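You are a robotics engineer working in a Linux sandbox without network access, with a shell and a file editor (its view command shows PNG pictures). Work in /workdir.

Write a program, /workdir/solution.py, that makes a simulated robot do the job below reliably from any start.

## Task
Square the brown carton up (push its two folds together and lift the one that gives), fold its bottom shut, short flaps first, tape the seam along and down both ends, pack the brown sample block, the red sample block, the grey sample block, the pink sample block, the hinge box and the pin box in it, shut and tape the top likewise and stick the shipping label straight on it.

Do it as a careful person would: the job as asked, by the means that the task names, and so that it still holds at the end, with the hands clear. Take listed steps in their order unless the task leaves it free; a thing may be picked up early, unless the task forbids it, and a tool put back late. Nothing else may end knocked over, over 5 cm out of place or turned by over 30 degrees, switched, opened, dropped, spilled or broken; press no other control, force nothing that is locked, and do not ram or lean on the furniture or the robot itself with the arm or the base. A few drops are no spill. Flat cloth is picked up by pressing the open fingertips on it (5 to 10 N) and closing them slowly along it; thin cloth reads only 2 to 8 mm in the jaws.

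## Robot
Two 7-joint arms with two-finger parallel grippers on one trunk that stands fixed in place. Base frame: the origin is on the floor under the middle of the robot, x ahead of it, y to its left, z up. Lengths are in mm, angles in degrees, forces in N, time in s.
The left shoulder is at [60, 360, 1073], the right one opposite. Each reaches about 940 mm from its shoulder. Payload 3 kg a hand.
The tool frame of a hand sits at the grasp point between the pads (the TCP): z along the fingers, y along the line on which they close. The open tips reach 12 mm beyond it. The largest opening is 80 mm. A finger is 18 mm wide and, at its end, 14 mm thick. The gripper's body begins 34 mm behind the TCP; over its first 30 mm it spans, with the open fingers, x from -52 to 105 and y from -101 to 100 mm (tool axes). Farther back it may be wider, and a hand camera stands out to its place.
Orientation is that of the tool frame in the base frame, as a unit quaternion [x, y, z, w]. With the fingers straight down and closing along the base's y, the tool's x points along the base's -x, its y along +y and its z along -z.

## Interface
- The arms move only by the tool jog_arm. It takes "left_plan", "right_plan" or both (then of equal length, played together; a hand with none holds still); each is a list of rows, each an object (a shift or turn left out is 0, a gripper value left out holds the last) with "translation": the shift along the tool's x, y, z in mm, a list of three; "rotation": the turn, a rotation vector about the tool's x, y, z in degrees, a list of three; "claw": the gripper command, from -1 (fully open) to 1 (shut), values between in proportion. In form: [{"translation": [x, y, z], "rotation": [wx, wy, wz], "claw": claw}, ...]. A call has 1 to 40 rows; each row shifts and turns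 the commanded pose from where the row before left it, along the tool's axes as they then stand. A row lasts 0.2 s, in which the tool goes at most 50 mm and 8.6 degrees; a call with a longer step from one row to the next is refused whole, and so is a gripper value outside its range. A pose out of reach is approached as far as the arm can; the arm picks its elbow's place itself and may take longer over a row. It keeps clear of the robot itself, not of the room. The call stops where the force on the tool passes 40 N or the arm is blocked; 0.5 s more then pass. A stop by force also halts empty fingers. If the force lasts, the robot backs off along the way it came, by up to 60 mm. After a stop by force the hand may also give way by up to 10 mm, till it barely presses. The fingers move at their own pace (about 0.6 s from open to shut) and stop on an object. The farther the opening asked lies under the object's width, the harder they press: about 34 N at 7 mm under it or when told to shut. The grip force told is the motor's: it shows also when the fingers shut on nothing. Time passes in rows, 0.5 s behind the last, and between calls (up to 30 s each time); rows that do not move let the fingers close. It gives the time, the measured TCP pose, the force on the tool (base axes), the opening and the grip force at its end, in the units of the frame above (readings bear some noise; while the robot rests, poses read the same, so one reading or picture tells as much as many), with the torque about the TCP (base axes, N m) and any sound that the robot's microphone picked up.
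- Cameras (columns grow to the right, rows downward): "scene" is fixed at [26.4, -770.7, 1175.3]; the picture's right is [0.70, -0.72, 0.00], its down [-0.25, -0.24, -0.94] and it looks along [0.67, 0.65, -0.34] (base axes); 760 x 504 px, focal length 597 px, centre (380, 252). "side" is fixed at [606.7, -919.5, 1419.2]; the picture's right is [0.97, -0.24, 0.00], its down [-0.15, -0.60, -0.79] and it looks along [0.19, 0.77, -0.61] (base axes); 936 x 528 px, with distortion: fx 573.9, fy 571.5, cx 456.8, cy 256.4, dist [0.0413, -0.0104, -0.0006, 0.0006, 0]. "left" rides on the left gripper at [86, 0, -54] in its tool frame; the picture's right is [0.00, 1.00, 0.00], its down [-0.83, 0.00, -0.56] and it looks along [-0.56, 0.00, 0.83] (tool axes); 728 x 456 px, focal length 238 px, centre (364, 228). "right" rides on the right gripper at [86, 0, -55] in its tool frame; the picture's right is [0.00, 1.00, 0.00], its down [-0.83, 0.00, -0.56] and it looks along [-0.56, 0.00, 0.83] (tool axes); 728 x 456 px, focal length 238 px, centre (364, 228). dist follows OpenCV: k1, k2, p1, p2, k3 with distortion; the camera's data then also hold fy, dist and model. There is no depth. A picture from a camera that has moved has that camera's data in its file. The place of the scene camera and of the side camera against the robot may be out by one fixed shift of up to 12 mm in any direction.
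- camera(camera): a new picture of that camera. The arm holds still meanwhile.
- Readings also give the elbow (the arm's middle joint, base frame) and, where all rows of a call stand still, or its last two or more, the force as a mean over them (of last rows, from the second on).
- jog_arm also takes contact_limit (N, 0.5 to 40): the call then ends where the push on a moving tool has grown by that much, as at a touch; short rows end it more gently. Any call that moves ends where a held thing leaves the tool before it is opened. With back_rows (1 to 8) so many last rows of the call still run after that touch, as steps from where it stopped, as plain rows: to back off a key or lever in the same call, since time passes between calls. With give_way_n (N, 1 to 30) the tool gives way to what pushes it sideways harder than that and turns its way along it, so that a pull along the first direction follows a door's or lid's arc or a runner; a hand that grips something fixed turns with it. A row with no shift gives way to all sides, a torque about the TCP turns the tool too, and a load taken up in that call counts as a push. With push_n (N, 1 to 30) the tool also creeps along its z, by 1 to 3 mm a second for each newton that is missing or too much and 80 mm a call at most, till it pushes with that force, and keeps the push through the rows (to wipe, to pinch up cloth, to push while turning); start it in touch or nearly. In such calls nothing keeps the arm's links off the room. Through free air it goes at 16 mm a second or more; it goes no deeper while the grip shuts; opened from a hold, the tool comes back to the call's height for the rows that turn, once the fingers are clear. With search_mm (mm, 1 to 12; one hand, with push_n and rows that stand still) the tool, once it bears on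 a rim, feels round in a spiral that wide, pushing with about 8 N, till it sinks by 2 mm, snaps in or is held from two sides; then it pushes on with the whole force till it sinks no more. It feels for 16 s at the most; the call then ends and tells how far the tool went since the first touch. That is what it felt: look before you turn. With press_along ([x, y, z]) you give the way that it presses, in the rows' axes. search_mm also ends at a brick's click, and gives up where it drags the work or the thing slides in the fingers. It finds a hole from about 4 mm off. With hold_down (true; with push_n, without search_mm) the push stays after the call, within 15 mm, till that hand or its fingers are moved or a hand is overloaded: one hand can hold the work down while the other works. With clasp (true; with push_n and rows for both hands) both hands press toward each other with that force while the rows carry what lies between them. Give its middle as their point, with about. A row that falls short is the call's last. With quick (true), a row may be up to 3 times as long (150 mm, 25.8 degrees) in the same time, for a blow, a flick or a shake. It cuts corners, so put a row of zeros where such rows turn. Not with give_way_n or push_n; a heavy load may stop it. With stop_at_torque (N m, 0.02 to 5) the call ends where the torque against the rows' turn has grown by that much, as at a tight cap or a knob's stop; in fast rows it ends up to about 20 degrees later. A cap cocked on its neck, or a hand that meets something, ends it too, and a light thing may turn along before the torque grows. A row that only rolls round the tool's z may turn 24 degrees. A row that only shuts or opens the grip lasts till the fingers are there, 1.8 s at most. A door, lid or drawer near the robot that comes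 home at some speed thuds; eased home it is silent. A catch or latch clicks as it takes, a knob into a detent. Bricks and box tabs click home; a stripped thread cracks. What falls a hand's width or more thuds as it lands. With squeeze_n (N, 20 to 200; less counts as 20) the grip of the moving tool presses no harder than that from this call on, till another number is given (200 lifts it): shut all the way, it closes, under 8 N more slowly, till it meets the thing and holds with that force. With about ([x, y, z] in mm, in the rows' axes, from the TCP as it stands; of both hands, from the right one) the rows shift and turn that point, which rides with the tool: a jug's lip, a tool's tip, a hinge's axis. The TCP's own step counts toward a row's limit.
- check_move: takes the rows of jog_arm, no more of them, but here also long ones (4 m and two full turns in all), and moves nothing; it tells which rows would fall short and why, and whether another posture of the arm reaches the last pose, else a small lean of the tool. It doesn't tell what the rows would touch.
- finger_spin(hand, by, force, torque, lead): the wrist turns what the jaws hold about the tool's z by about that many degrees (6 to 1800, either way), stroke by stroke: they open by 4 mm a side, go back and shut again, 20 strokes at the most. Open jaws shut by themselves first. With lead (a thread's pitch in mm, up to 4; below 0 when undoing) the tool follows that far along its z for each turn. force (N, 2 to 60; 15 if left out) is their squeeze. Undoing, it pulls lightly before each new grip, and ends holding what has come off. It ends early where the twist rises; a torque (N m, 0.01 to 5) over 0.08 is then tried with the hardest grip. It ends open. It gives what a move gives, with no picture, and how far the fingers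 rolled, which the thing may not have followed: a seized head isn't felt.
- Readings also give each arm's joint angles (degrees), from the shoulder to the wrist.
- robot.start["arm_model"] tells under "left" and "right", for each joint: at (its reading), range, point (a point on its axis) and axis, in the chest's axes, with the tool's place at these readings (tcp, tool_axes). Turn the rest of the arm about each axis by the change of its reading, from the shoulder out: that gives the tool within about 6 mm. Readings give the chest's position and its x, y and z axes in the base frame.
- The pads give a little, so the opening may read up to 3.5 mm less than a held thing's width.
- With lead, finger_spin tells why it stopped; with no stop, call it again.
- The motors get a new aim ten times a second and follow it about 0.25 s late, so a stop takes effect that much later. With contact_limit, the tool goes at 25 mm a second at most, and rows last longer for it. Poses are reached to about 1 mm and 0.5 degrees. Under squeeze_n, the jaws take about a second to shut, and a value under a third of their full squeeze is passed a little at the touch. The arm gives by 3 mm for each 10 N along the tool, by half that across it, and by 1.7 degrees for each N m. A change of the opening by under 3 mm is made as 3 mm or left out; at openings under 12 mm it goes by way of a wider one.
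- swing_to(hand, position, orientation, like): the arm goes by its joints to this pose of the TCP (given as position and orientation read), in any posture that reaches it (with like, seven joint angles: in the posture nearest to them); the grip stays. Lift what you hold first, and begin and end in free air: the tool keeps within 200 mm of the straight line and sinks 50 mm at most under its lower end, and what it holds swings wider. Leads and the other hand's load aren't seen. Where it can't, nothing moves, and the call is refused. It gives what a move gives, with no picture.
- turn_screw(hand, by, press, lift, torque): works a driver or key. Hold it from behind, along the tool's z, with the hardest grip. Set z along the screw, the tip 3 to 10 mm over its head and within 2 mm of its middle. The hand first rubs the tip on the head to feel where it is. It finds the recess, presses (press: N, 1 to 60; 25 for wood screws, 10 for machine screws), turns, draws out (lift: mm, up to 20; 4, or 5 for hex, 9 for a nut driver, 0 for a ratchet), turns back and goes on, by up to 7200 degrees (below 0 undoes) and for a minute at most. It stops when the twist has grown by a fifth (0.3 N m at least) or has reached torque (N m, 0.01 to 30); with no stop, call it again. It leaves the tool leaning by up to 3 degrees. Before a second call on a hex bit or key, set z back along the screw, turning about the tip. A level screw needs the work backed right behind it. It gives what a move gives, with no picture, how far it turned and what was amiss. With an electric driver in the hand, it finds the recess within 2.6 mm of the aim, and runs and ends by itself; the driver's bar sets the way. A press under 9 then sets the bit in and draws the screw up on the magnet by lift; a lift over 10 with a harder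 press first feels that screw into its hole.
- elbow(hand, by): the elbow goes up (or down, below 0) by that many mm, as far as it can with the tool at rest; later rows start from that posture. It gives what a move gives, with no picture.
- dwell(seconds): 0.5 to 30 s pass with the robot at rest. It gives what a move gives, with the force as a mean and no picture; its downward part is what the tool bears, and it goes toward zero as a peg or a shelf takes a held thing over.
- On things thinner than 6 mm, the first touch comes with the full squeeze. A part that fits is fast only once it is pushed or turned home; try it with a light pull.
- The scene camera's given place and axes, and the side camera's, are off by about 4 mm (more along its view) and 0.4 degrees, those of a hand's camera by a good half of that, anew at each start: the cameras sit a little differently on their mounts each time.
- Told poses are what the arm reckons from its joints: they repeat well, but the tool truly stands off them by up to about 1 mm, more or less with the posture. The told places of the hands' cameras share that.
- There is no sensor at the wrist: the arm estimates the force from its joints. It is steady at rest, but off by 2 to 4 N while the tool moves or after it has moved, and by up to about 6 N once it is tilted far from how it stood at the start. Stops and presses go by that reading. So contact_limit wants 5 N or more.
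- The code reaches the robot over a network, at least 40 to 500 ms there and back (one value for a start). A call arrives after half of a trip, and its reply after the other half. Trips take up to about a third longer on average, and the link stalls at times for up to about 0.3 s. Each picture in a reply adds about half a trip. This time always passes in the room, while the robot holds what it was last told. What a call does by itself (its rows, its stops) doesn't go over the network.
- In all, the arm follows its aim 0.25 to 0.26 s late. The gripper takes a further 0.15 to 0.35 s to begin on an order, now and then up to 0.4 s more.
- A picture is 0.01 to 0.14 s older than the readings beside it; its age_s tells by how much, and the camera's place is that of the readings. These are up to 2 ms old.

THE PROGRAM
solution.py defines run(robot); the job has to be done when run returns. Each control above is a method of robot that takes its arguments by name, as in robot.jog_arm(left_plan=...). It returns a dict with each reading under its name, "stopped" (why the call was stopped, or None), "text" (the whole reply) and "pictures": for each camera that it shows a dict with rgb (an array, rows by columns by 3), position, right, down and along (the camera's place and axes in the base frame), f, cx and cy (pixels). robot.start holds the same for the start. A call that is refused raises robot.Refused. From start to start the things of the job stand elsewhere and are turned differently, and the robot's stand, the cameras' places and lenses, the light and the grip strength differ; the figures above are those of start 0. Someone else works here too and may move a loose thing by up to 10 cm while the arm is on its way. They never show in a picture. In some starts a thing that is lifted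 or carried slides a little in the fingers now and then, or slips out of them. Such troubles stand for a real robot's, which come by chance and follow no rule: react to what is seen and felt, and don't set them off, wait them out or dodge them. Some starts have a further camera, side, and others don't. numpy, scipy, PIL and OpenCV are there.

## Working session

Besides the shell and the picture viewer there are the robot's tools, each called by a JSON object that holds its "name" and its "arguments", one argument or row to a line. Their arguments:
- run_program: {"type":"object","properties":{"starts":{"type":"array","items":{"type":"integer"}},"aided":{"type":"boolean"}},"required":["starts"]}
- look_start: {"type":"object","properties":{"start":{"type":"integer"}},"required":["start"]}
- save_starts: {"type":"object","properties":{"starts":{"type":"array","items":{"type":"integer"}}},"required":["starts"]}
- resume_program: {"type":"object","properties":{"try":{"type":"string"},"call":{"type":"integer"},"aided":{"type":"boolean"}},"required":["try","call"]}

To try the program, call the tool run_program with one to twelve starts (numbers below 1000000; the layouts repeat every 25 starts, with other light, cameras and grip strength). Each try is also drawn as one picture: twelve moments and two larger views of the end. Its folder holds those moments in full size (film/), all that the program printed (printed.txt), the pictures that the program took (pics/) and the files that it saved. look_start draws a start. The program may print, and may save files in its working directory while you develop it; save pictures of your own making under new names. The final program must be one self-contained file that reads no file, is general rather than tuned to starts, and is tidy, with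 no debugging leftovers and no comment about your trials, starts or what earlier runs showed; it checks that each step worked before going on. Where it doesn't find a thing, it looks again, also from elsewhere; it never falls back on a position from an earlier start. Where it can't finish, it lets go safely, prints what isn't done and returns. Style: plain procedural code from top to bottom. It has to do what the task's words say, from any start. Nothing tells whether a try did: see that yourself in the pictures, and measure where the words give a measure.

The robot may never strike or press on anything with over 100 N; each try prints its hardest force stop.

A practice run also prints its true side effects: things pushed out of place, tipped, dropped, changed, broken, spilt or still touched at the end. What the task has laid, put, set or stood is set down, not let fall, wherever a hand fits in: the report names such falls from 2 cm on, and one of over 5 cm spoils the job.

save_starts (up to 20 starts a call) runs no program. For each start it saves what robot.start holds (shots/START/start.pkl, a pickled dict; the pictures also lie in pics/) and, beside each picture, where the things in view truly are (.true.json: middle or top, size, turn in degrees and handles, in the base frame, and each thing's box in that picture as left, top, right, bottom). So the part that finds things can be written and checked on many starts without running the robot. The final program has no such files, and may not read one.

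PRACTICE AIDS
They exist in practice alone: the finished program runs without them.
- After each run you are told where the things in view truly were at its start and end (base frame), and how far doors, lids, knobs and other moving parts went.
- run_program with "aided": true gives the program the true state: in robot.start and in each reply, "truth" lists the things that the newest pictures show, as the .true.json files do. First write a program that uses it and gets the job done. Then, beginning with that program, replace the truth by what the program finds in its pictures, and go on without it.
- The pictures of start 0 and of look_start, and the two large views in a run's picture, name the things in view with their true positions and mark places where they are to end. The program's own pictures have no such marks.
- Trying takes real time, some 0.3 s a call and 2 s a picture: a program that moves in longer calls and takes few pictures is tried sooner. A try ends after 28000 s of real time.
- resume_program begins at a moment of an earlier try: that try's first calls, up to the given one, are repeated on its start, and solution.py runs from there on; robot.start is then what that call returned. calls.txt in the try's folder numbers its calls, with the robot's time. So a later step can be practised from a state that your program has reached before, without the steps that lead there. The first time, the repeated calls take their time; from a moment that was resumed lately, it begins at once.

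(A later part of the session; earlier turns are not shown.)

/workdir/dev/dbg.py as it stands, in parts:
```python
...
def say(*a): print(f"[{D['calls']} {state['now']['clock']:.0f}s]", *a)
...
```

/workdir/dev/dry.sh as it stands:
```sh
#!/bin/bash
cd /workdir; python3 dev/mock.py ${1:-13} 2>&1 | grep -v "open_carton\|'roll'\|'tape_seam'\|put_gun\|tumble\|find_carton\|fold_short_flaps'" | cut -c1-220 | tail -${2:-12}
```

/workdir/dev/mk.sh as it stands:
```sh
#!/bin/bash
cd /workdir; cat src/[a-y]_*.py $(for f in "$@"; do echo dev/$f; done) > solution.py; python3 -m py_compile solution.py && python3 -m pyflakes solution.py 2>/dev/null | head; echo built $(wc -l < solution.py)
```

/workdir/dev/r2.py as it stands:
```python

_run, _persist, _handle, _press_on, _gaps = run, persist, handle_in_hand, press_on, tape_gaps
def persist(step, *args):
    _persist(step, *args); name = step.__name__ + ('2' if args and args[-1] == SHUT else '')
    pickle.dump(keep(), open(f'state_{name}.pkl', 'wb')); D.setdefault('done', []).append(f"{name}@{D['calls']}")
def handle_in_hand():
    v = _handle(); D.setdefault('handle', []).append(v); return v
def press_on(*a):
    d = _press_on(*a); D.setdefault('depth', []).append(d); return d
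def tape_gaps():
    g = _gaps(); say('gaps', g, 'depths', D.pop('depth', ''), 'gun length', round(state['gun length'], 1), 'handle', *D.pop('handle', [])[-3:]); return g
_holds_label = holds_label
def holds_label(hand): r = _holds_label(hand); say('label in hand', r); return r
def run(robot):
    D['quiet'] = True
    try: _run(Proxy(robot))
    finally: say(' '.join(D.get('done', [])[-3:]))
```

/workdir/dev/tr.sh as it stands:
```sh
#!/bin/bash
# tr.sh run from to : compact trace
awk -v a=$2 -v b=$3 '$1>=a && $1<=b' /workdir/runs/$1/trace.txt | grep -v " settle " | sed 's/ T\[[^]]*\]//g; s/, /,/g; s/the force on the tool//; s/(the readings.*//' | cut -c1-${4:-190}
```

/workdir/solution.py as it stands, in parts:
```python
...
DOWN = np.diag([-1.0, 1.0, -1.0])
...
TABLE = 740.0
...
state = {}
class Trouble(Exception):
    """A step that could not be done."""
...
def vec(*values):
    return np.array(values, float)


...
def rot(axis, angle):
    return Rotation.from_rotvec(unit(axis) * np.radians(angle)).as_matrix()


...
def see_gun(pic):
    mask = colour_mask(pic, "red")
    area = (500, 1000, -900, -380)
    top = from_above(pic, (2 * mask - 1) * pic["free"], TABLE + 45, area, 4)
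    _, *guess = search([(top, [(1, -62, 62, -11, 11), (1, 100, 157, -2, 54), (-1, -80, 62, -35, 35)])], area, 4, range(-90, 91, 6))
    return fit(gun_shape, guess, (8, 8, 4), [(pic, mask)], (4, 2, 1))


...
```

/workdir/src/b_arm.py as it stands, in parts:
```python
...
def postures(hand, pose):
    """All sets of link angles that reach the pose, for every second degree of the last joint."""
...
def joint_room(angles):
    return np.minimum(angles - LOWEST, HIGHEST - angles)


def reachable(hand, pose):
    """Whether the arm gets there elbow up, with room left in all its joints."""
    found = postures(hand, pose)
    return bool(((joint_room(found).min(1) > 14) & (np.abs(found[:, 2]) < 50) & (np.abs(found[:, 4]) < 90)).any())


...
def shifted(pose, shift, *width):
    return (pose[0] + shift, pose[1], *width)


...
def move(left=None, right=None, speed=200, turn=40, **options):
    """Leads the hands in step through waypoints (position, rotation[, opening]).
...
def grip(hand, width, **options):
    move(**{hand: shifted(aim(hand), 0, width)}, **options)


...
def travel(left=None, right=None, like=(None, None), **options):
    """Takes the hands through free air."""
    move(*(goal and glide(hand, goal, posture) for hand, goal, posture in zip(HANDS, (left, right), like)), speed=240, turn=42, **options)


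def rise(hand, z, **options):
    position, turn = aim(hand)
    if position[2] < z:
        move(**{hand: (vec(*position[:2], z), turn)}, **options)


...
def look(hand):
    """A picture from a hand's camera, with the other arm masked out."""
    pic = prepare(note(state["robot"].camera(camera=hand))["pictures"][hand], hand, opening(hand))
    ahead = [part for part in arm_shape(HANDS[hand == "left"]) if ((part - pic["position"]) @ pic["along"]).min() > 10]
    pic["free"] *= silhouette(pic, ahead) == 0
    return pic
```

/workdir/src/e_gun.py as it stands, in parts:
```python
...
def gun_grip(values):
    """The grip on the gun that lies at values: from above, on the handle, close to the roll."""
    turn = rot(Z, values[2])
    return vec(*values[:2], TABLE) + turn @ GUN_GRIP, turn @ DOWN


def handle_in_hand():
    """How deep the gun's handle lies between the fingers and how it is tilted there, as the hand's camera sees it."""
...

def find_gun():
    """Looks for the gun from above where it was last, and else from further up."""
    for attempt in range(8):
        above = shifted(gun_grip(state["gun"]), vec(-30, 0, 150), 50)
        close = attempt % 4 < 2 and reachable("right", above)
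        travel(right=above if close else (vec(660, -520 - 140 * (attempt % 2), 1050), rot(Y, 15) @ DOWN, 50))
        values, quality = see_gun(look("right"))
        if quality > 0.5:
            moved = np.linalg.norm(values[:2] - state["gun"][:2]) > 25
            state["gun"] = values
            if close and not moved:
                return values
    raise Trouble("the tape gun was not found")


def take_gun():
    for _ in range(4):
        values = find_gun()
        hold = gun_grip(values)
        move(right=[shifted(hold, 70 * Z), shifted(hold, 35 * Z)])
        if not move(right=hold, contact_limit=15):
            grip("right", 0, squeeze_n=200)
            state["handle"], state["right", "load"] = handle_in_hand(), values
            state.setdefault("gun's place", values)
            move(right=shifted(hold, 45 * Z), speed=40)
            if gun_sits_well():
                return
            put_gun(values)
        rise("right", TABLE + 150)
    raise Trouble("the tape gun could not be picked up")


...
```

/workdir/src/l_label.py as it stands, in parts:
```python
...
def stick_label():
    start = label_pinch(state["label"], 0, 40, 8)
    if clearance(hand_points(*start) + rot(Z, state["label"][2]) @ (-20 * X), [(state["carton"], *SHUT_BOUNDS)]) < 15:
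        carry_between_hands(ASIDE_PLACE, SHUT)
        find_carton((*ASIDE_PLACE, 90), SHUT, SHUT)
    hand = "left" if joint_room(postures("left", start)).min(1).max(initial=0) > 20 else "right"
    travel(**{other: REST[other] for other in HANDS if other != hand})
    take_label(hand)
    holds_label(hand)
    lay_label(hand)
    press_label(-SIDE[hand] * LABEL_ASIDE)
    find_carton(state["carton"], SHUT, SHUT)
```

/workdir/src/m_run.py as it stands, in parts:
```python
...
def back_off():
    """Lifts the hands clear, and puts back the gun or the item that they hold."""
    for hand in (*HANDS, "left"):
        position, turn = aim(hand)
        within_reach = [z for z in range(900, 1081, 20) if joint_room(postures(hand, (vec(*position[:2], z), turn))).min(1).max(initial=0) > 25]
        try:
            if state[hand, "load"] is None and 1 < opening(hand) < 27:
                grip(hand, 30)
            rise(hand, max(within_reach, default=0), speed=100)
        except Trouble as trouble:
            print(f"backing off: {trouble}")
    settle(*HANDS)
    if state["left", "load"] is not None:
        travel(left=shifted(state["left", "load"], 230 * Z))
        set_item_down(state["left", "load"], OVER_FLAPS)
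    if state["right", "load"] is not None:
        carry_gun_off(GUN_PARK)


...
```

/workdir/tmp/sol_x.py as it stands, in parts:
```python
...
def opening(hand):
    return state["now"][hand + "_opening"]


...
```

```bash
cd /workdir && python3 - <<'E'
import re
p='src/b_arm.py'; s=open(p).read()
s=s.replace('''def reachable(hand, pose):''','''def leeway(hand, pose):
    """How far the joints can keep off their limits in that pose; 0 if it is out of reach."""
    return joint_room(postures(hand, pose)).min(1).max(initial=0)


def reachable(hand, pose):''')
open(p,'w').write(s)
p='src/m_run.py'; s=open(p).read()
s=s.replace('joint_room(postures(hand, (vec(*position[:2], z), turn))).min(1).max(initial=0) > 25','leeway(hand, (vec(*position[:2], z), turn)) > 25')
open(p,'w').write(s)
p='src/l_label.py'; s=open(p).read()
s=s.replace('joint_room(postures("left", start)).min(1).max(initial=0) > 20','leeway("left", start) > 20')
open(p,'w').write(s)
p='src/e_gun.py'; s=open(p).read()
a=s.index('def find_gun'); b=s.index('def take_gun')
s=s[:a]+'''def find_gun():
    """Looks for the gun from above where it was last, and else from further up."""
    for attempt in range(8):
        above = shifted(gun_grip(state["gun"]), vec(-30, 0, 150), 50)
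        above[0][0] = min(above[0][0], 60 + np.sqrt(max(750 ** 2 - (above[0][1] + 360) ** 2, 0)))
        close = attempt % 4 < 2
        travel(right=above if close else (vec(660, -400 - 200 * (attempt % 2), 1050), rot(Y, 15) @ DOWN, 50))
        values, quality = see_gun(look("right"))
        if quality > 0.5:
            moved = np.linalg.norm(values[:2] - state["gun"][:2]) > 25
            state["gun"] = values
            if close and not moved:
                return values
    raise Trouble("the tape gun was not found")


def pull_gun_near(values):
    """Slides a gun that lies too far off toward the robot, by the end of its handle."""
    hold = shifted(gun_grip(values), rot(Z, values[2]) @ (-100 * X))
    travel(right=shifted(hold, 70 * Z))
    if not move(right=hold, contact_limit=15):
        grip("right", 0, squeeze_n=200)
        move(right=shifted(hold, vec(-80, 0, 1)), speed=60)
        grip("right", 50)
        state["gun"] = values - 80 * X
    rise("right", TABLE + 150)


'''+s[b:]
s=s.replace('''        hold = gun_grip(values)
        move(right=[shifted(hold, 70 * Z), shifted(hold, 35 * Z)])
''','''        hold = gun_grip(values)
        state.setdefault("gun's place", values)
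        if leeway("right", hold) < 8:
            pull_gun_near(values)
            continue
        move(right=[shifted(hold, 70 * Z), shifted(hold, 35 * Z)])
''').replace('''handle_in_hand(), values
            state.setdefault("gun's place", values)
''','''handle_in_hand(), values
''')
open(p,'w').write(s)
E
bash dev/mk.sh dbg.py r2.py; python3 - <<'E'
exec(open('/workdir/solution.py').read().split('# ======== debug layer')[0])
for v in ((761,-583,6),(721,-618,12),(667,-739,18),(780,-560,5),(760,-700,10),(720,-700,10),(780,-620,10)):
    h=gun_grip(vec(*v)); print(v,[round(leeway('right',shifted(h,k*Z))) for k in (0,45,145)], round(np.linalg.norm(h[0][:2]-(60,-360))))
E
bash dev/dry.sh 13
```

```text
built 1702
(761, -583, 6) [25, 31, 40] 793
(721, -618, 12) [36, 41, 50] 762
(667, -739, 18) [38, 43, 51] 757
(780, -560, 5) [0, 0, 0] 806
(760, -700, 10) [0, 0, 0] 829
(720, -700, 10) [26, 32, 40] 793
(780, -620, 10) [0, 0, 0] 820
[150 304s] gaps 18 depths [0, 0, 0, 0, 0] gun length 175.0 handle [0. 0.] [0. 0.] [0. 0.]
[395 754s] gaps 18 depths [0, 0, 0, 0, 0] gun length 175.0 handle [0. 0.] [0. 0.] [0. 0.]
[406 774s] label in hand 0.24251321
The carton is packed, taped and labelled.
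```

```bash
cd /workdir && python3 - <<'E'
p='src/e_gun.py'; s=open(p).read()
s=s.replace('vec(-80, 0, 1)','vec(-35, 0, 1)').replace('values - 80 * X','values - 35 * X')
s=s.replace('''        state.setdefault("gun's place", values)
        if leeway("right", hold) < 8:
            pull_gun_near(values)
            continue
''','''        if leeway("right", hold) < 20:
            pull_gun_near(values)
            continue
        state.setdefault("gun's place", values)
''').replace('''def take_gun():
    for _ in range(4):''','''def take_gun():
    for _ in range(7):''')
open(p,'w').write(s)
p='dev/r2.py'; s=open(p).read()
s=s.replace('''_holds_label =''','''_draw_back = draw_back
def draw_back():
    _draw_back()
    if opening('right') > 10: say('after cut: handle', _handle() - state['handle'], 'o', opening('right'))
_holds_label =''')
open(p,'w').write(s)
E
bash dev/mk.sh dbg.py r2.py && bash dev/dry.sh 13
```

```text
built 1706
[139 285s] after cut: handle [0. 0.] o 22
[150 304s] gaps 18 depths [0, 0, 0, 0, 0] gun length 175.0 handle [0. 0.] [0. 0.] [0. 0.]
[384 732s] after cut: handle [0. 0.] o 22
[395 754s] gaps 18 depths [0, 0, 0, 0, 0] gun length 175.0 handle [0. 0.] [0. 0.] [0. 0.]
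[406 774s] label in hand 0.24251321
The carton is packed, taped and labelled.
```

{"name": "run_program", "arguments": {
  "starts": [13,5,1],
  "aided": true
}}

```text
start 13: the program ran to its end; ended at 894 s after 406 calls; force stops 0; side effects: none; picture: runs/070_start13/film.png
truly, at the start (base frame, mm): brown carton middle [740.0, -123.0, 742.0], turned -90.0 degrees; sample block middle [619.0, 150.0, 751.0], turned -170.0 degrees; brown carton inside top [695.0, -123.0, 828.0], turned -90.0 degrees; sample block middle [591.0, 262.0, 751.0], turned 110.0 degrees; sample block middle [785.0, 60.0, 751.0], turned 94.0 degrees; sample block middle [670.0, 77.0, 751.0], turned -177.0 degrees; hinge box middle [667.0, 296.0, 756.0], turned 96.0 degrees; pin box middle [731.0, 179.0, 756.0], turned -153.0 degrees; shipping label middle [913.0, 89.0, 815.0], turned -109.0 degrees; brown carton back bottom flap middle [646.0, -293.0, 752.0], turned to 0.0 degrees (shut 90.0, open 0.0); brown carton right bottom flap middle [650.0, -328.0, 745.0], turned to -0.0 degrees (shut 90.0, open 0.0); brown carton back wall middle [740.0, -293.0, 752.0], turned to 178.0 degrees (shut 90.0, open 0.0); brown carton front bottom flap middle [646.0, -123.0, 742.0], turned to 0.0 degrees (shut 90.0, open 0.0); brown carton left bottom flap middle [650.0, -88.0, 749.0], turned to 0.0 degrees (shut 90.0, open 0.0); brown carton right wall middle [740.0, -328.0, 745.0], turned to 2.0 degrees (shut 90.0, open 0.0); brown carton left wall middle [740.0, -88.0, 749.0], turned to 2.0 degrees (shut 90.0, open 0.0)
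truly, at the end (base frame, mm): brown carton middle [642.0, -329.0, 876.0], turned -38.0 degrees; sample block middle [619.0, 150.0, 751.0], turned -170.0 degrees; brown carton inside top [695.0, -261.0, 921.0], turned -38.0 degrees; sample block middle [591.0, 262.0, 751.0], turned 110.0 degrees; sample block middle [785.0, 60.0, 751.0], turned 94.0 degrees; sample block middle [670.0, 77.0, 751.0], turned -177.0 degrees; hinge box middle [667.0, 296.0, 756.0], turned 96.0 degrees; pin box middle [731.0, 179.0, 756.0], turned -153.0 degrees; shipping label middle [913.0, 89.0, 815.0], turned -109.0 degrees; brown carton right bottom flap middle [761.0, -310.0, 918.0], turned to 96.5 degrees (shut 90.0, open 0.0); brown carton right wall middle [794.0, -338.0, 876.0], turned to 87.7 degrees (shut 90.0, open 0.0); brown carton front bottom flap middle [668.0, -295.0, 927.0], turned to 90.4 degrees (shut 90.0, open 0.0); brown carton back bottom flap middle [727.0, -230.0, 927.0], turned to 90.4 degrees (shut 90.0, open 0.0); brown carton left bottom flap middle [635.0, -215.0, 919.0], turned to 96.1 degrees (shut 90.0, open 0.0); brown carton right top flap middle [793.0, -337.0, 787.0], turned to 0.5 degrees (shut 90.0, open 0.0); brown carton left wall middle [602.0, -187.0, 876.0], turned to 87.7 degrees (shut 90.0, open 0.0)
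truly, parts that move: brown carton back bottom flap turns from 90 (shut) to 0 (open) degrees: 0 at the start, -2.9 to 90.4 on the way, 90.4 at the end; brown carton right bottom flap turns from 90 (shut) to 0 (open) degrees: -0 at the start, -0.4 to 172 on the way, 96.5 at the end; brown carton back wall turns from 90 (shut) to 0 (open) degrees: 178 at the start, 85.4 to 178 on the way, 92.3 at the end; brown carton front bottom flap turns from 90 (shut) to 0 (open) degrees: 0 at the start, 0 to 90.4 on the way, 90.4 at the end; brown carton left bottom flap turns from 90 (shut) to 0 (open) degrees: 0 at the start, -0.3 to 172 on the way, 96.1 at the end; brown carton right wall turns from 90 (shut) to 0 (open) degrees: 2 at the start, 2 to 94.6 on the way, 87.7 at the end; brown carton left wall turns from 90 (shut) to 0 (open) degrees: 2 at the start, 2 to 94.6 on the way, 87.7 at the end; brown carton right top flap turns from 90 (shut) to 0 (open) degrees: -0 at the start, -0 to 0.6 on the way, 0.5 at the end
fold_short_flaps: a short flap stands up again
[160 359s] after cut: handle [ 0.9 -1.5] o 22.0
tape_seam: the tape was not cut
[241 535s] after cut: handle [-0.5 -3.8] o 22.0
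tape_seam: the tape was not cut
[319 710s] after cut: handle [ 1.  -2.8] o 22.0
[330 733s] gaps 2 depths [0, 0, 0, 2, 0, 0, 0, 0, 2, 0, 0, 0, 0, 2, 0] gun length 171.4 handle [-1.3 -4.2] [-1.2 -4.4] [ 0.6 -5.6]
tape_seam: the tape has a gap
[394 869s] after cut: handle [ 0.8 -1. ] o 22.1
[405 892s] gaps 3 depths [0, 0, 0, 2, 0] gun length 171.4 handle [-3.5 -4.7] [-3.8 -5.4] [-2.6 -5.8]
tape_seam: the tape has a gap
Stopped, because it went wrong four times. Not done: tape the bottom, lay the tape gun aside again, turn the carton over, pack it, carry it to the taping place, fold the top's short flaps, fold the top's long flaps, tape the top, stick the label on, put the tape gun back.
[406 894s] square_carton@73 fold_short_flaps@91 fold_long_flaps@98

start 5: the program ran to its end; ended at 630 s after 295 calls; force stops 4, the hardest at 48 N; side effects: none; picture: runs/070_start5/film.png
truly, at the start (base frame, mm): brown carton middle [737.0, -156.0, 742.0], turned -99.0 degrees; sample block middle [624.0, 94.0, 751.0], turned -86.0 degrees; brown carton inside top [693.0, -149.0, 828.0], turned -99.0 degrees; sample block middle [572.0, 218.0, 751.0], turned 78.0 degrees; sample block middle [877.0, 221.0, 751.0], turned -134.0 degrees; sample block middle [748.0, 270.0, 751.0], turned 76.0 degrees; hinge box middle [737.0, 92.0, 756.0], turned 106.0 degrees; pin box middle [665.0, 251.0, 756.0], turned -68.0 degrees; shipping label middle [907.0, 81.0, 815.0], turned -111.0 degrees; brown carton back bottom flap middle [618.0, -310.0, 752.0], turned to 0.0 degrees (shut 90.0, open 0.0); brown carton front bottom flap middle [644.0, -142.0, 742.0], turned to 0.0 degrees (shut 90.0, open 0.0); brown carton left bottom flap middle [653.0, -108.0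, 749.0], turned to 0.0 degrees (shut 90.0, open 0.0); brown carton back wall middle [711.0, -324.0, 752.0], turned to 178.0 degrees (shut 90.0, open 0.0); brown carton right bottom flap middle [617.0, -345.0, 745.0], turned to -0.0 degrees (shut 90.0, open 0.0); brown carton left wall middle [742.0, -121.0, 749.0], turned to 2.0 degrees (shut 90.0, open 0.0); brown carton right wall middle [706.0, -359.0, 745.0], turned to 2.0 degrees (shut 90.0, open 0.0)
truly, at the end (base frame, mm): brown carton middle [575.0, -175.0, 876.0], turned -88.0 degrees; sample block middle [624.0, 94.0, 751.0], turned -86.0 degrees; brown carton inside top [662.0, -173.0, 921.0], turned -88.0 degrees; sample block middle [572.0, 218.0, 751.0], turned 78.0 degrees; sample block middle [877.0, 221.0, 751.0], turned -134.0 degrees; sample block middle [748.0, 270.0, 751.0], turned 76.0 degrees; hinge box middle [737.0, 92.0, 756.0], turned 106.0 degrees; pin box middle [665.0, 251.0, 756.0], turned -68.0 degrees; shipping label middle [907.0, 81.0, 815.0], turned -111.0 degrees; brown carton right bottom flap middle [666.0, -254.0, 922.0], turned to 91.1 degrees (shut 90.0, open 0.0); brown carton left bottom flap middle [658.0, -97.0, 923.0], turned to 90.4 degrees (shut 90.0, open 0.0); brown carton back bottom flap middle [705.0, -178.0, 927.0], turned to 90.3 degrees (shut 90.0, open 0.0); brown carton front bottom flap middle [618.0, -174.0, 927.0], turned to 90.3 degrees (shut 90.0, open 0.0); brown carton right wall middle [665.0, -298.0, 876.0], turned to 87.7 degrees (shut 90.0, open 0.0); brown carton left wall middle [658.0, -54.0, 876.0], turned to 87.7 degrees (shut 90.0, open 0.0); brown carton back wall middle [748.0, -177.0, 876.0], turned to 92.3 degrees (shut 90.0, open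 0.0)
truly, parts that move: brown carton back bottom flap turns from 90 (shut) to 0 (open) degrees: 0 at the start, -2.6 to 90.3 on the way, 90.3 at the end; brown carton front bottom flap turns from 90 (shut) to 0 (open) degrees: 0 at the start, 0 to 90.3 on the way, 90.3 at the end; brown carton left bottom flap turns from 90 (shut) to 0 (open) degrees: 0 at the start, 0 to 172 on the way, 90.4 at the end; brown carton back wall turns from 90 (shut) to 0 (open) degrees: 178 at the start, 85.3 to 178 on the way, 92.3 at the end; brown carton right bottom flap turns from 90 (shut) to 0 (open) degrees: -0 at the start, -0.2 to 172 on the way, 91.1 at the end; brown carton left wall turns from 90 (shut) to 0 (open) degrees: 2 at the start, 2 to 94.7 on the way, 87.7 at the end; brown carton right wall turns from 90 (shut) to 0 (open) degrees: 2 at the start, 2 to 94.7 on the way, 87.7 at the end; brown carton right top flap turns from 90 (shut) to 0 (open) degrees: -0 at the start, -0 to 0.7 on the way, 0.7 at the end
[150 316s] after cut: handle [-0.  -1.1] o 22.1
tape_seam: the tape was not cut
[227 479s] after cut: handle [ 0.8 -2.1] o 22.0
[238 500s] gaps 0 depths [0, 0, 0, 4, 0, 0, 0, 0, 0, 0] gun length 172.9 handle [-1.9 -2.7] [-1.7 -3. ] [-1.1 -4.3]
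pack_items: stopped in row 5 (right hand): the force on the tool passed its limit at 48 N (the readings are from after the stop); the commanded pose is now the measured one
pack_items: stopped in row 5 (right hand): the force on the tool passed its limit at 46 N (the readings are from after the stop); the commanded pose is now the measured one
pack_items: stopped in row 5 (right hand): the force on the tool passed its limit at 44 N (the readings are from after the stop); the commanded pose is now the measured one
pack_items: stopped in row 5 (right hand): the force on the tool passed its limit at 44 N (the readings are from after the stop); the commanded pose is now the measured one
Stopped, because it went wrong four times. Not done: pack it, carry it to the taping place, fold the top's short flaps, fold the top's long flaps, tape the top, stick the label on, put the tape gun back.
[295 630s] tape_seam@238 park_gun@240 turn_carton_over@266

start 1: the program ran to its end; ended at 990 s after 488 calls; force stops 3, the hardest at 44 N; side effects: none; picture: runs/070_start1/film.png
truly, at the start (base frame, mm): brown carton middle [727.0, -328.0, 742.0], turned -88.0 degrees; sample block middle [571.0, -135.0, 751.0], turned -106.0 degrees; brown carton inside top [682.0, -329.0, 828.0], turned -88.0 degrees; sample block middle [770.0, -91.0, 751.0], turned -147.0 degrees; sample block middle [658.0, -111.0, 751.0], turned -88.0 degrees; sample block middle [627.0, 151.0, 751.0], turned -64.0 degrees; hinge box middle [778.0, 61.0, 756.0], turned -68.0 degrees; pin box middle [634.0, -6.0, 756.0], turned -92.0 degrees; shipping label middle [891.0, -122.0, 815.0], turned -64.0 degrees; brown carton left bottom flap middle [635.0, -296.0, 749.0],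 turned to 0.0 degrees (shut 90.0, open 0.0); brown carton front bottom flap middle [633.0, -331.0, 742.0], turned to 0.0 degrees (shut 90.0, open 0.0); brown carton back bottom flap middle [639.0, -501.0, 752.0], turned to 0.0 degrees (shut 90.0, open 0.0); brown carton left wall middle [725.0, -292.0, 749.0], turned to 2.0 degrees (shut 90.0, open 0.0); brown carton right bottom flap middle [644.0, -536.0, 745.0], turned to -0.0 degrees (shut 90.0, open 0.0)
truly, at the end (base frame, mm): brown carton middle [657.0, -174.0, 876.0], turned -88.0 degrees; sample block middle [729.0, 165.0, 751.0], turned 90.0 degrees; brown carton inside top [743.0, -172.0, 921.0], turned -88.0 degrees; sample block middle [655.0, 255.0, 751.0], turned 0.0 degrees; sample block middle [820.0, 180.0, 751.0], turned 90.0 degrees; sample block middle [627.0, 151.0, 751.0], turned -64.0 degrees; hinge box middle [778.0, 61.0, 756.0], turned -68.0 degrees; pin box middle [639.0, 30.0, 756.0], turned 90.0 degrees; shipping label middle [895.0, -121.0, 819.0], turned -64.0 degrees; brown carton left bottom flap middle [740.0, -96.0, 922.0], turned to 91.3 degrees (shut 90.0, open 0.0); brown carton right bottom flap middle [747.0, -253.0, 922.0], turned to 91.2 degrees (shut 90.0, open 0.0); brown carton left wall middle [740.0, -53.0, 876.0], turned to 87.9 degrees (shut 90.0, open 0.0); brown carton right wall middle [747.0, -296.0, 876.0], turned to 87.9 degrees (shut 90.0, open 0.0); brown carton front bottom flap middle [700.0, -173.0, 927.0], turned to 90.3 degrees (shut 90.0, open 0.0); brown carton back bottom flap middle [787.0, -176.0, 927.0], turned to 90.3 degrees (shut 90.0, open 0.0); brown carton left top flap middle [740.0, -53.0, 787.0], turned to 0.1 degrees (shut 90.0, open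 0.0)
truly, parts that move: brown carton left bottom flap turns from 90 (shut) to 0 (open) degrees: 0 at the start, 0 to 172 on the way, 91.3 at the end; brown carton front bottom flap turns from 90 (shut) to 0 (open) degrees: 0 at the start, 0 to 90.3 on the way, 90.3 at the end; brown carton back bottom flap turns from 90 (shut) to 0 (open) degrees: 0 at the start, -2.6 to 90.3 on the way, 90.3 at the end; brown carton left wall turns from 90 (shut) to 0 (open) degrees: 2 at the start, 2 to 94.6 on the way, 87.9 at the end; brown carton right bottom flap turns from 90 (shut) to 0 (open) degrees: -0 at the start, -0 to 172 on the way, 91.2 at the end; brown carton back wall turns from 90 (shut) to 0 (open) degrees: 178 at the start, 85.4 to 178 on the way, 92.1 at the end; brown carton right wall turns from 90 (shut) to 0 (open) degrees: 2 at the start, 2 to 94.6 on the way, 87.9 at the end; brown carton back top flap turns from 90 (shut) to 0 (open) degrees: 0 at the start, 0 to 0.1 on the way, 0.1 at the end
[211 426s] after cut: handle [-4.2 -3.1] o 21.9
tape_seam: the right arm can't reach [ 791. -441. 1052.]
[296 593s] after cut: handle [1.2 0.3] o 21.9
tape_seam: the tape was not cut
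[351 709s] after cut: handle [-65.9 -50.8] o 21.9
tape_seam: stopped in row 5 (right hand): the force on the tool passed its limit at 44 N (the readings are from after the stop); the commanded pose is now the measured one
[423 856s] after cut: handle [-0.3 -1. ] o 21.9
[434 879s] gaps 0 depths [0, 0, 0, 4, 0, 0, 0, 0, 4, 0, 0, 0, 0, 0, 4, 2] gun length 170.8 handle [-2.2 -3.2] [-3.5 -4.7] [-1.9 -3.3]
pack_items: stopped in row 5 (right hand): the force on the tool passed its limit at 41 N (the readings are from after the stop); the commanded pose is now the measured one
pack_items: stopped in row 1 (right hand): the force on the tool passed its limit at 44 N (the readings are from after the stop); the commanded pose is now the measured one
pack_items: the left arm can't reach [742. -52. 990.]
pack_items: the left arm can't reach [742. -52. 990.]
Stopped, because it went wrong four times. Not done: pack it, carry it to the taping place, fold the top's short flaps, fold the top's long flaps, tape the top, stick the label on, put the tape gun back.
[488 990s] tape_seam@434 park_gun@436 turn_carton_over@462
```

```bash
cd /workdir && echo S5; bash dev/tr.sh 070_start5 134 147 130; bash dev/tr.sh 070_start5 211 224 130; bash dev/tr.sh 070_start5 240 270 190
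```

```text
S5
134 288.7 roll [473,-100,1033] F[6.5,-1.2,-3.1] o22.0 q[-38,-27,64,162,153,74,-21]  
136 291.0 roll [479,-104,1032] F[5.7,0.1,-2.2] o22.0 q[-39,-25,64,162,152,74,-22]  
137 292.1 roll [480,-104,1032] F[4.2,1.0,-1.5] o22.0 q[-39,-25,64,161,152,74,-22]  
138 293.1 roll [482,-105,1033] F[1.5,2.3,-0.3] o22.0 q[-39,-25,64,161,152,74,-22]  heard: rip
139 294.3 roll [483,-106,1021] F[1.9,3.0,-1.5] o22.0 q[-42,-21,66,161,152,75,-25]  
140 295.9 roll [483,-106,998] F[2.4,1.0,-2.1] o22.0 q[-49,-14,72,160,150,76,-32]  heard: rip
141 296.9 roll [483,-107,989] F[3.0,1.2,-2.2] o22.0 q[-52,-10,74,160,149,75,-36]  
142 300.3 roll [515,-132,1022] F[5.0,-1.1,-3.6] o22.0 q[-48,-13,64,156,142,74,-11]  
143 301.8 roll [523,-137,1029] F[-0.5,1.9,0.5] o22.0 q[-48,-13,63,155,141,73,-6]  
144 303.4 roll [531,-143,1034] F[-2.1,4.6,2.7] o22.0 q[-50,-12,63,154,138,73,0]  
145 304.9 roll [540,-148,1040] F[-5.6,7.6,8.0] o22.1 q[-50,-11,62,153,137,72,4]  
146 306.3 let_flaps_go [699,-151,977] F[-3.4,-1.1,-1.4] o0.0 q[4,66,55,58,-8,59,-100]  
147 309.5 draw_back [638,98,1118] F[-2.4,-1.7,-2.1] o0.0 q[-47,39,77,99,4,65,-110]  
211 443.0 roll [687,-276,1114] F[6.3,-0.8,9.1] o22.0 q[-54,9,51,127,113,59,42]  heard: rip
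212 444.6 roll [672,-263,1114] F[5.8,-0.9,9.3] o22.0 q[-54,5,52,130,116,61,42]  heard: rip
213 446.2 roll [656,-250,1114] F[5.5,-1.9,8.6] o22.0 q[-54,1,52,133,118,62,42]  heard: rip
214 447.8 roll [641,-238,1114] F[6.1,-1.0,8.8] o22.0 q[-53,-3,52,136,121,64,42]  heard: rip
215 450.0 roll [617,-217,1112] F[4.3,-0.9,-2.3] o22.0 q[-50,-9,52,141,126,66,42]  heard: rip
216 458.2 roll [477,-98,1035] F[5.7,-1.0,-3.7] o22.0 q[-40,-31,69,162,159,73,-18]  
218 460.6 roll [482,-102,1033] F[3.0,1.8,-2.1] o22.0 q[-42,-30,70,162,158,74,-19]  heard: rip
219 461.8 roll [483,-102,1022] F[2.7,1.3,-1.0] o22.0 q[-44,-27,72,161,158,75,-22]  
220 463.4 roll [483,-103,1001] F[3.4,2.3,-1.5] o22.0 q[-49,-19,75,161,156,75,-29]  heard: rip
221 464.4 roll [484,-104,992] F[3.1,1.2,-0.9] o22.0 q[-53,-16,78,160,155,75,-32]  
222 468.0 roll [516,-130,1024] F[2.9,0.4,-1.3] o22.0 q[-49,-17,67,157,148,73,-10]  heard: snap
223 470.2 let_flaps_go [701,-162,976] F[-1.9,1.2,-1.2] o0.0 q[5,75,66,48,-23,66,-98]  
224 473.4 draw_back [652,90,1116] F[-3.9,-2.0,-1.9] o0.0 q[-46,58,88,94,-18,70,-98]  
241 513.5 carry_between_hands [581,-170,981] F[-0.2,-0.1,1.0] o60.3 q[18,48,42,71,-32,72,18] | [798,-360,981] F[-0.6,1.1,1.1] o60.1 q[-22,44,33,73,-24,70,-127]  
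242 515.1 carry_between_hands [581,-171,911] F[-1.7,-0.9,-0.2] o60.3 q[18,53,41,74,-35,66,20] | [799,-360,912] F[0.1,0.9,1.3] o60.1 q[-22,48,31,76,-26,63,-125]  
244 517.8 carry_between_hands [589,-180,916] F[-7.3,4.4,-0.7] o60.3 q[20,55,41,68,-35,69,19] | [789,-354,919] F[5.8,-5.0,0.2] o60.1 q[-22,46,32,79,-25,62,-125]  
245 521.3 carry_between_hands [641,-108,917] F[-1.3,5.6,-1.9] o60.5 q[8,56,48,72,-41,70,-34] | [640,-374,918] F[1.5,-5.4,-1.2] o60.1 q[-29,19,28,120,-13,43,-82]  
246 522.9 carry_between_hands [640,-88,912] F[-1.4,-0.6,-1.1] o60.3 q[5,54,48,77,-41,67,-34] | [639,-393,912] F[0.8,1.4,1.5] o60.1 q[-30,20,27,120,-13,43,-84]  
247 524.1 carry_between_hands [640,-68,982] F[-0.2,-2.4,-0.6] o60.3 q[2,47,51,78,-37,72,-36] | [639,-413,982] F[0.3,1.6,0.9] o60.1 q[-32,13,28,118,-8,51,-90]  
248 531.9 tumble [640,-72,936] F[-1.6,-0.7,-2.3] o44.3 q[-34,99,88,109,49,-1,-58] | [640,-408,936] F[5.8,1.1,0.9] o43.9 q[-54,40,31,111,68,82,-53]  
249 533.3 tumble [640,-90,876] F[-1.8,-0.3,-2.9] o44.3 q[-30,99,82,102,61,6,-71] | [639,-389,876] F[5.5,0.8,1.0] o43.9 q[-51,48,30,110,67,78,-58]  
251 536.2 tumble [641,-103,883] F[0.7,7.4,-5.2] o44.3 q[-26,92,79,98,74,11,-78] | [640,-378,883] F[5.7,-6.5,-0.1] o43.9 q[-51,46,31,111,68,77,-58]  
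252 540.5 tumble [641,-104,838] F[-4.1,6.5,3.3] o44.2 q[-9,66,50,92,66,32,41] | [640,-379,838] F[4.7,-7.7,6.1] o43.9 q[-36,48,18,101,55,80,36]  
253 542.1 tumble [640,-94,828] F[-1.4,0.3,-4.1] o44.3 q[-10,66,50,93,66,32,40] | [640,-388,828] F[4.7,2.4,1.9] o43.9 q[-36,49,18,99,54,81,35]  
254 543.1 tumble [640,-73,888] F[-0.8,-0.1,-2.1] o44.3 q[-15,58,52,100,68,33,43] | [640,-408,889] F[5.3,2.4,-0.5] o43.9 q[-38,42,18,101,54,85,39]  
255 547.1 tumble [613,-72,921] F[-1.8,1.7,-1.7] o44.3 q[-33,83,78,108,88,14,-85] | [612,-408,921] F[6.3,0.9,2.2] o43.9 q[-56,40,32,116,66,82,-56]  
256 548.5 tumble [613,-90,860] F[-1.2,-0.4,-2.9] o44.3 q[-26,82,69,102,91,22,-88] | [612,-390,861] F[6.7,0.1,0.9] o43.9 q[-53,47,30,113,66,78,-61]  
258 551.5 tumble [613,-103,869] F[1.1,7.4,-3.0] o44.3 q[-25,82,70,101,93,21,-88] | [612,-378,869] F[6.8,-5.4,-0.6] o43.9 q[-53,46,31,115,67,77,-61]  
259 555.7 tumble [642,-38,830] F[-1.2,7.8,-3.1] o44.3 q[-16,62,48,99,67,37,38] | [642,-313,831] F[4.5,-7.6,0.5] o43.9 q[-32,47,21,105,59,74,35]  
260 557.4 tumble [641,-27,822] F[-1.7,1.0,-1.1] o44.3 q[-17,62,47,99,67,37,37] | [641,-322,822] F[5.0,1.8,1.2] o43.9 q[-33,48,21,104,58,74,35]  
261 558.5 tumble [641,-8,882] F[-1.1,-1.8,-3.8] o44.3 q[-21,54,50,105,68,39,41] | [641,-342,882] F[4.9,0.5,2.0] o43.9 q[-35,41,21,106,58,78,38]  
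262 560.1 turn_carton_over [641,32,1041] F[-1.3,0.5,-5.6] o44.3 q[-33,33,57,112,68,48,55] | [641,-382,1042] F[4.7,1.2,1.6] o43.9 q[-40,25,21,105,59,91,50]  
263 568.8 find_carton [602,58,1055] F[-2.9,-2.0,0.6] o44.3 q[-32,19,63,112,-2,51,-59] | [603,-405,1050] F[2.3,0.5,0.4] o43.9 q[-37,4,27,118,21,65,-97]  
264 570.0 find_carton [602,58,1055] F[-3.3,-2.3,0.9] o44.3 q[-32,19,63,112,-2,51,-59] | [602,-408,1055] F[1.1,1.7,1.9] o43.9 q[-37,2,27,119,18,63,-107]  
267 575.1 carry_by_flaps [640,-53,990] F[-0.3,-0.5,-0.4] o50.3 q[14,36,28,83,-18,65,46] | [651,-295,990] F[-0.4,1.3,0.4] o50.1 q[-20,14,28,114,-8,53,11]  
268 576.9 carry_by_flaps [645,-53,940] F[-1.3,0.0,3.3] o50.1 q[13,40,29,86,-20,58,47] | [656,-297,940] F[0.1,-0.3,4.5] o49.8 q[-19,19,26,117,-10,45,11] stopped in row 5 (right hand):  passed
269 579.2 back_off [644,-54,1078] F[-0.9,-0.8,-1.0] o50.3 q[14,33,30,75,-16,75,45]  
270 581.2 back_off [656,-295,1079] F[0.1,1.2,0.3] o50.1 q[-20,9,27,108,-3,63,8]  
```

View /workdir/runs/070_start5/film.png

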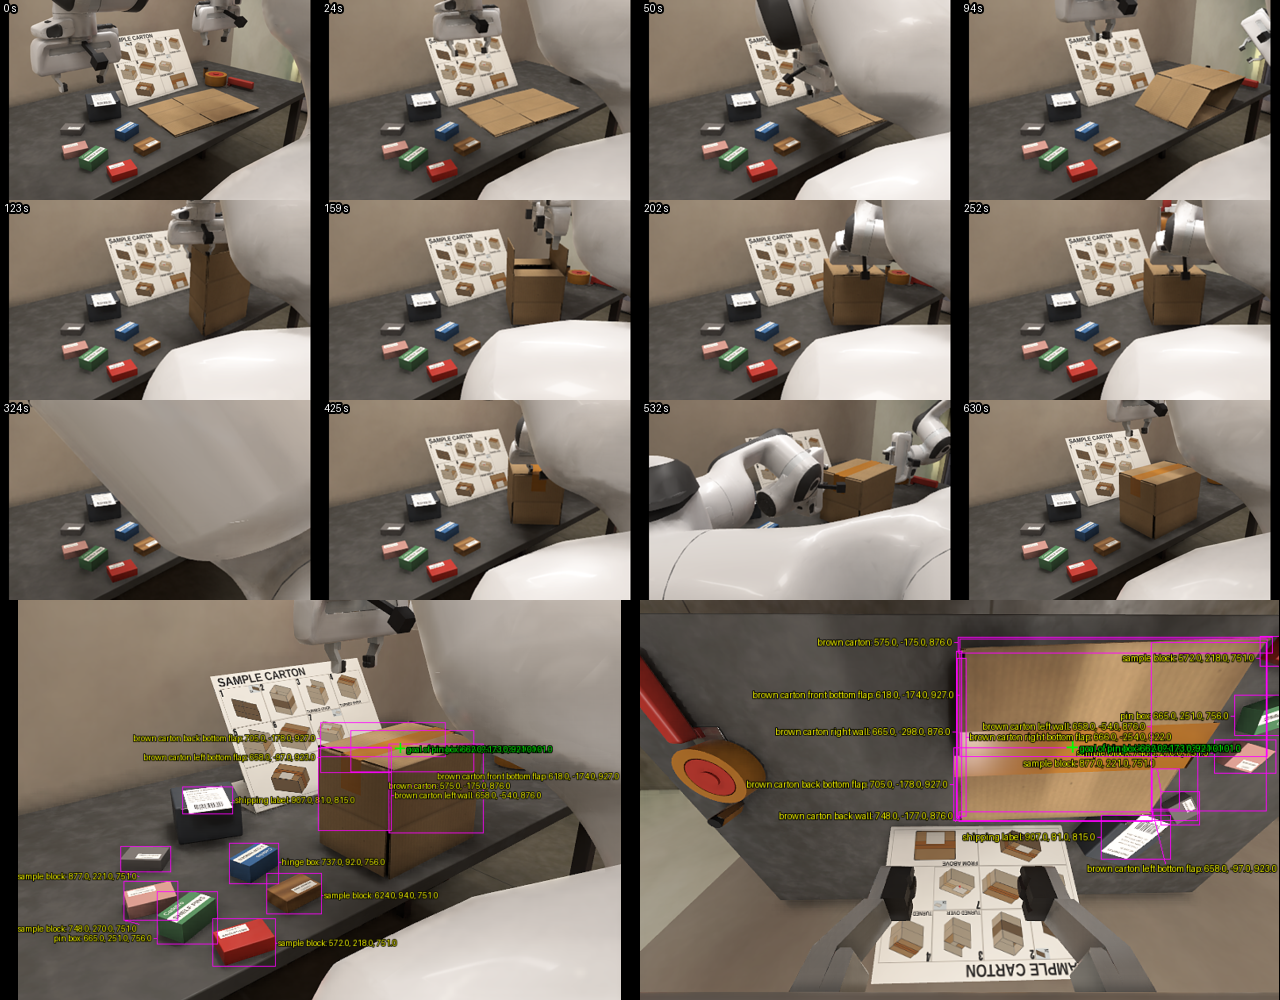

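```bash
cd /workdir && cat > dev/cuts.py <<'E'
import re,sys,numpy as np
np.set_printoptions(precision=0,suppress=True)
for r in sys.argv[1:]:
    L=[l for l in open(f'/workdir/runs/{r}/trace.txt')]
    seq=[]
    for l in L:
        m=re.match(r'(\d+) \S+ (\w+) \[(.*?)\] F\[(.*?)\] T\[(.*?)\] o(\S+)',l)
        if not m or m[2] not in('roll','roll_tape'): 
            continue
        p=np.array(eval(m[3]));F=np.array(eval(m[4]))
        if p[0]<560 and p[1]>-175: seq.append((int(m[1]),p,F,m[6],'*'*l.count('rip')+'SNAP'*l.count('snap')))
        elif seq: seq.append(None)
    out=[];F0=None
    for s in seq+[None]:
        if s is None:
            if out: print(r,' '.join(out))
            out=[];F0=None;continue
        if F0 is None: F0=s[2]; p0=s[1]; out.append(f'#{s[0]} z{p0[2]}'); continue
        n=np.array([-0.76,0.65,0]); out.append(f"({-(s[1]-p0)@n:.0f},{s[1][2]}|{(s[2]-F0)@n:.0f},{(s[2]-F0)[2]:.0f}){s[4]}")
E
python3 dev/cuts.py 070_start13 070_start5 070_start1 069_start5 069_start1 069_start13 062_start5 062_start13 053_start5; grep "tumble" runs/062_start5/trace.txt | cut -c1-230 | sed 's/T\[[^]]*\]//g' | head -14
```

```text
070_start13 #145 z1032 (8,1032|2,-1) (9,1033|4,0)* (9,1021|5,0) (10,999|2,-1)* (10,990|3,1) (51,1023|-1,1) (60,1029|7,6) (69,1035|9,7) (80,1041|13,14)
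070_start13 #226 z1034 (6,1032|3,0) (8,1032|4,2)* (9,1021|6,2) (10,999|3,1)* (10,989|5,1) (51,1022|1,-1) (59,1029|9,4) (70,1034|11,6) (80,1040|14,13)
070_start13 #307 z1035 (7,1033|3,-0) (9,1033|5,1)* (9,1022|4,2) (11,999|3,1)* (11,991|4,1) (53,1024|1,1)SNAP
070_start13 #382 z1035 (8,1033|2,3) (9,1034|4,4)* (10,1022|5,4) (12,999|3,2)* (11,990|2,2) (53,1024|1,3)SNAP
070_start5 #134 z1033 (7,1032|1,1) (8,1032|3,2) (10,1033|6,3)* (12,1021|6,2) (12,998|5,1)* (12,989|4,1) (53,1022|1,-0) (62,1029|7,4) (72,1034|10,6) (82,1040|15,11)
070_start5 #216 z1035 (6,1033|4,2)* (7,1022|4,3) (8,1001|4,2)* (9,992|3,3) (50,1024|3,2)SNAP
070_start1 #198 z1034 (6,1034|-1,-0) (8,1034|2,1) (9,1034|6,2)* (10,1022|5,3) (11,1000|5,2)* (11,991|2,1) (53,1024|1,1)SNAP
070_start1 #280 z1034 (7,1034|0,-0) (8,1034|1,0) (9,1034|4,1)* (10,1022|5,1) (11,1000|4,-1)* (12,990|2,-1) (53,1024|-1,-1) (64,1030|3,1) (72,1036|9,6) (82,1041|12,9)
070_start1 #409 z1033 (6,1033|-1,0) (7,1033|2,0) (8,1033|5,2)* (9,1021|1,-1) (11,999|1,1) (13,999|2,0)* (13,990|2,-0) (53,1023|-2,-0)SNAP
069_start5 #129 z1033 (6,1034|2,1) (8,1033|1,0) (8,1033|4,1)* (11,1003|4,3)* (11,984|3,1) (12,984|5,3) (13,984|5,2) (15,984|7,3) (17,984|6,3) (18,991|2,-0) (59,1025|6,4)SNAP (33,1037|1,0)
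069_start1 #213 z1035 (7,1034|-0,0) (9,1035|1,-1) (10,1034|3,-1)* (11,1005|4,1)* (13,985|3,1) (14,986|3,1) (15,985|6,2) (18,986|5,2) (20,985|4,-1) (19,992|2,-1) (61,1027|2,-1)SNAP (35,1039|-1,0)
069_start13 #129 z1035 (6,1035|1,-0) (8,1034|4,0)* (9,1005|2,1)* (10,985|1,-0) (12,985|2,-1) (14,985|2,1) (16,986|2,1) (18,986|4,2) (20,985|2,1) (18,992|1,0) (59,1027|8,3) (68,1034|10,8) (79,1040|16,15) (90,1046|16,18)
062_start5 #116 z1034 (6,1035|0,-1) (7,1035|4,0) (10,1035|6,2)* (10,990|4,0)* (53,1024|2,-1)SNAP (33,1036|1,-1)
062_start13 #122 z1035 (7,1036|2,0) (8,1036|6,1)* (9,991|4,2)* (51,1025|4,1)SNAP (33,1036|0,-1)
142 317.2 tumble [640, -72, 935] F[-3.3, 0.4, -1.2]  o44.3 q[-34, 99, 88, 109, 50, -1, -59] | [640, -408, 936] F[5.0, 0.4, 1.0]  o43.9 q[-56, 41, 34, 112, 66, 80, -53]  
143 318.6 tumble [640, -90, 876] F[-0.9, 0.3, -1.0]  o44.3 q[-30, 99, 82, 102, 62, 6, -72] | [640, -390, 875] F[4.3, 0.4, 1.3]  o43.9 q[-53, 49, 33, 110, 65, 77, -57]  
145 321.6 tumble [641, -103, 883] F[-0.5, 9.2, -2.8]  o44.3 q[-26, 92, 79, 98, 74, 11, -78] | [640, -378, 884] F[5.7, -8.1, 1.3]  o43.9 q[-53, 47, 34, 111, 66, 76, -57]  
146 325.8 tumble [642, -102, 836] F[-2.1, 6.8, -4.2]  o44.3 q[-9, 65, 50, 92, 66, 32, 41] | [641, -378, 838] F[3.2, -7.3, 5.6]  o43.9 q[-38, 48, 20, 101, 53, 79, 37]  
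147 327.4 tumble [640, -93, 827] F[-1.0, -1.2, -1.4]  o44.3 q[-10, 66, 49, 93, 66, 32, 40] | [640, -387, 829] F[5.1, 1.8, 1.5]  o43.9 q[-38, 50, 20, 100, 53, 80, 36]  
148 328.4 tumble [640, -73, 887] F[-1.1, -1.5, -1.2]  o44.3 q[-15, 58, 52, 100, 68, 33, 44] | [640, -407, 888] F[4.9, 0.1, 0.7]  o43.9 q[-40, 43, 20, 101, 53, 84, 40]  
149 332.4 tumble [613, -73, 921] F[-0.8, -2.2, -2.4]  o44.3 q[-32, 82, 78, 108, 90, 14, -86] | [613, -407, 921] F[5.5, 0.3, 0.8]  o43.9 q[-58, 40, 34, 116, 66, 80, -56]  
150 333.9 tumble [612, -91, 861] F[0.8, 0.3, -2.4]  o44.3 q[-27, 83, 70, 102, 91, 21, -88] | [613, -388, 861] F[6.3, 1.4, 1.8]  o43.9 q[-55, 48, 32, 114, 65, 77, -60]  
152 336.8 tumble [614, -103, 868] F[0.1, 7.6, -1.9]  o44.5 q[-25, 83, 71, 101, 91, 20, -88] | [612, -379, 868] F[7.2, -6.9, -0.7]  o44.3 q[-54, 46, 33, 116, 66, 75, -61]  
153 341.0 tumble [643, -37, 829] F[1.0, 6.7, -4.3]  o44.5 q[-16, 62, 48, 99, 67, 36, 38] | [640, -313, 830] F[2.4, -6.7, -0.1]  o44.2 q[-34, 47, 23, 105, 58, 73, 35]  
154 342.6 tumble [642, -28, 821] F[-1.1, -0.5, -2.3]  o44.3 q[-17, 63, 47, 99, 66, 37, 37] | [641, -322, 822] F[5.0, 1.1, 1.0]  o43.9 q[-34, 48, 22, 104, 57, 74, 35]  
155 343.6 tumble [641, -8, 881] F[-1.0, 0.1, -2.1]  o44.3 q[-21, 54, 50, 105, 68, 39, 41] | [640, -343, 881] F[4.7, 1.6, -1.2]  o43.9 q[-38, 41, 24, 106, 56, 77, 39]  
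```

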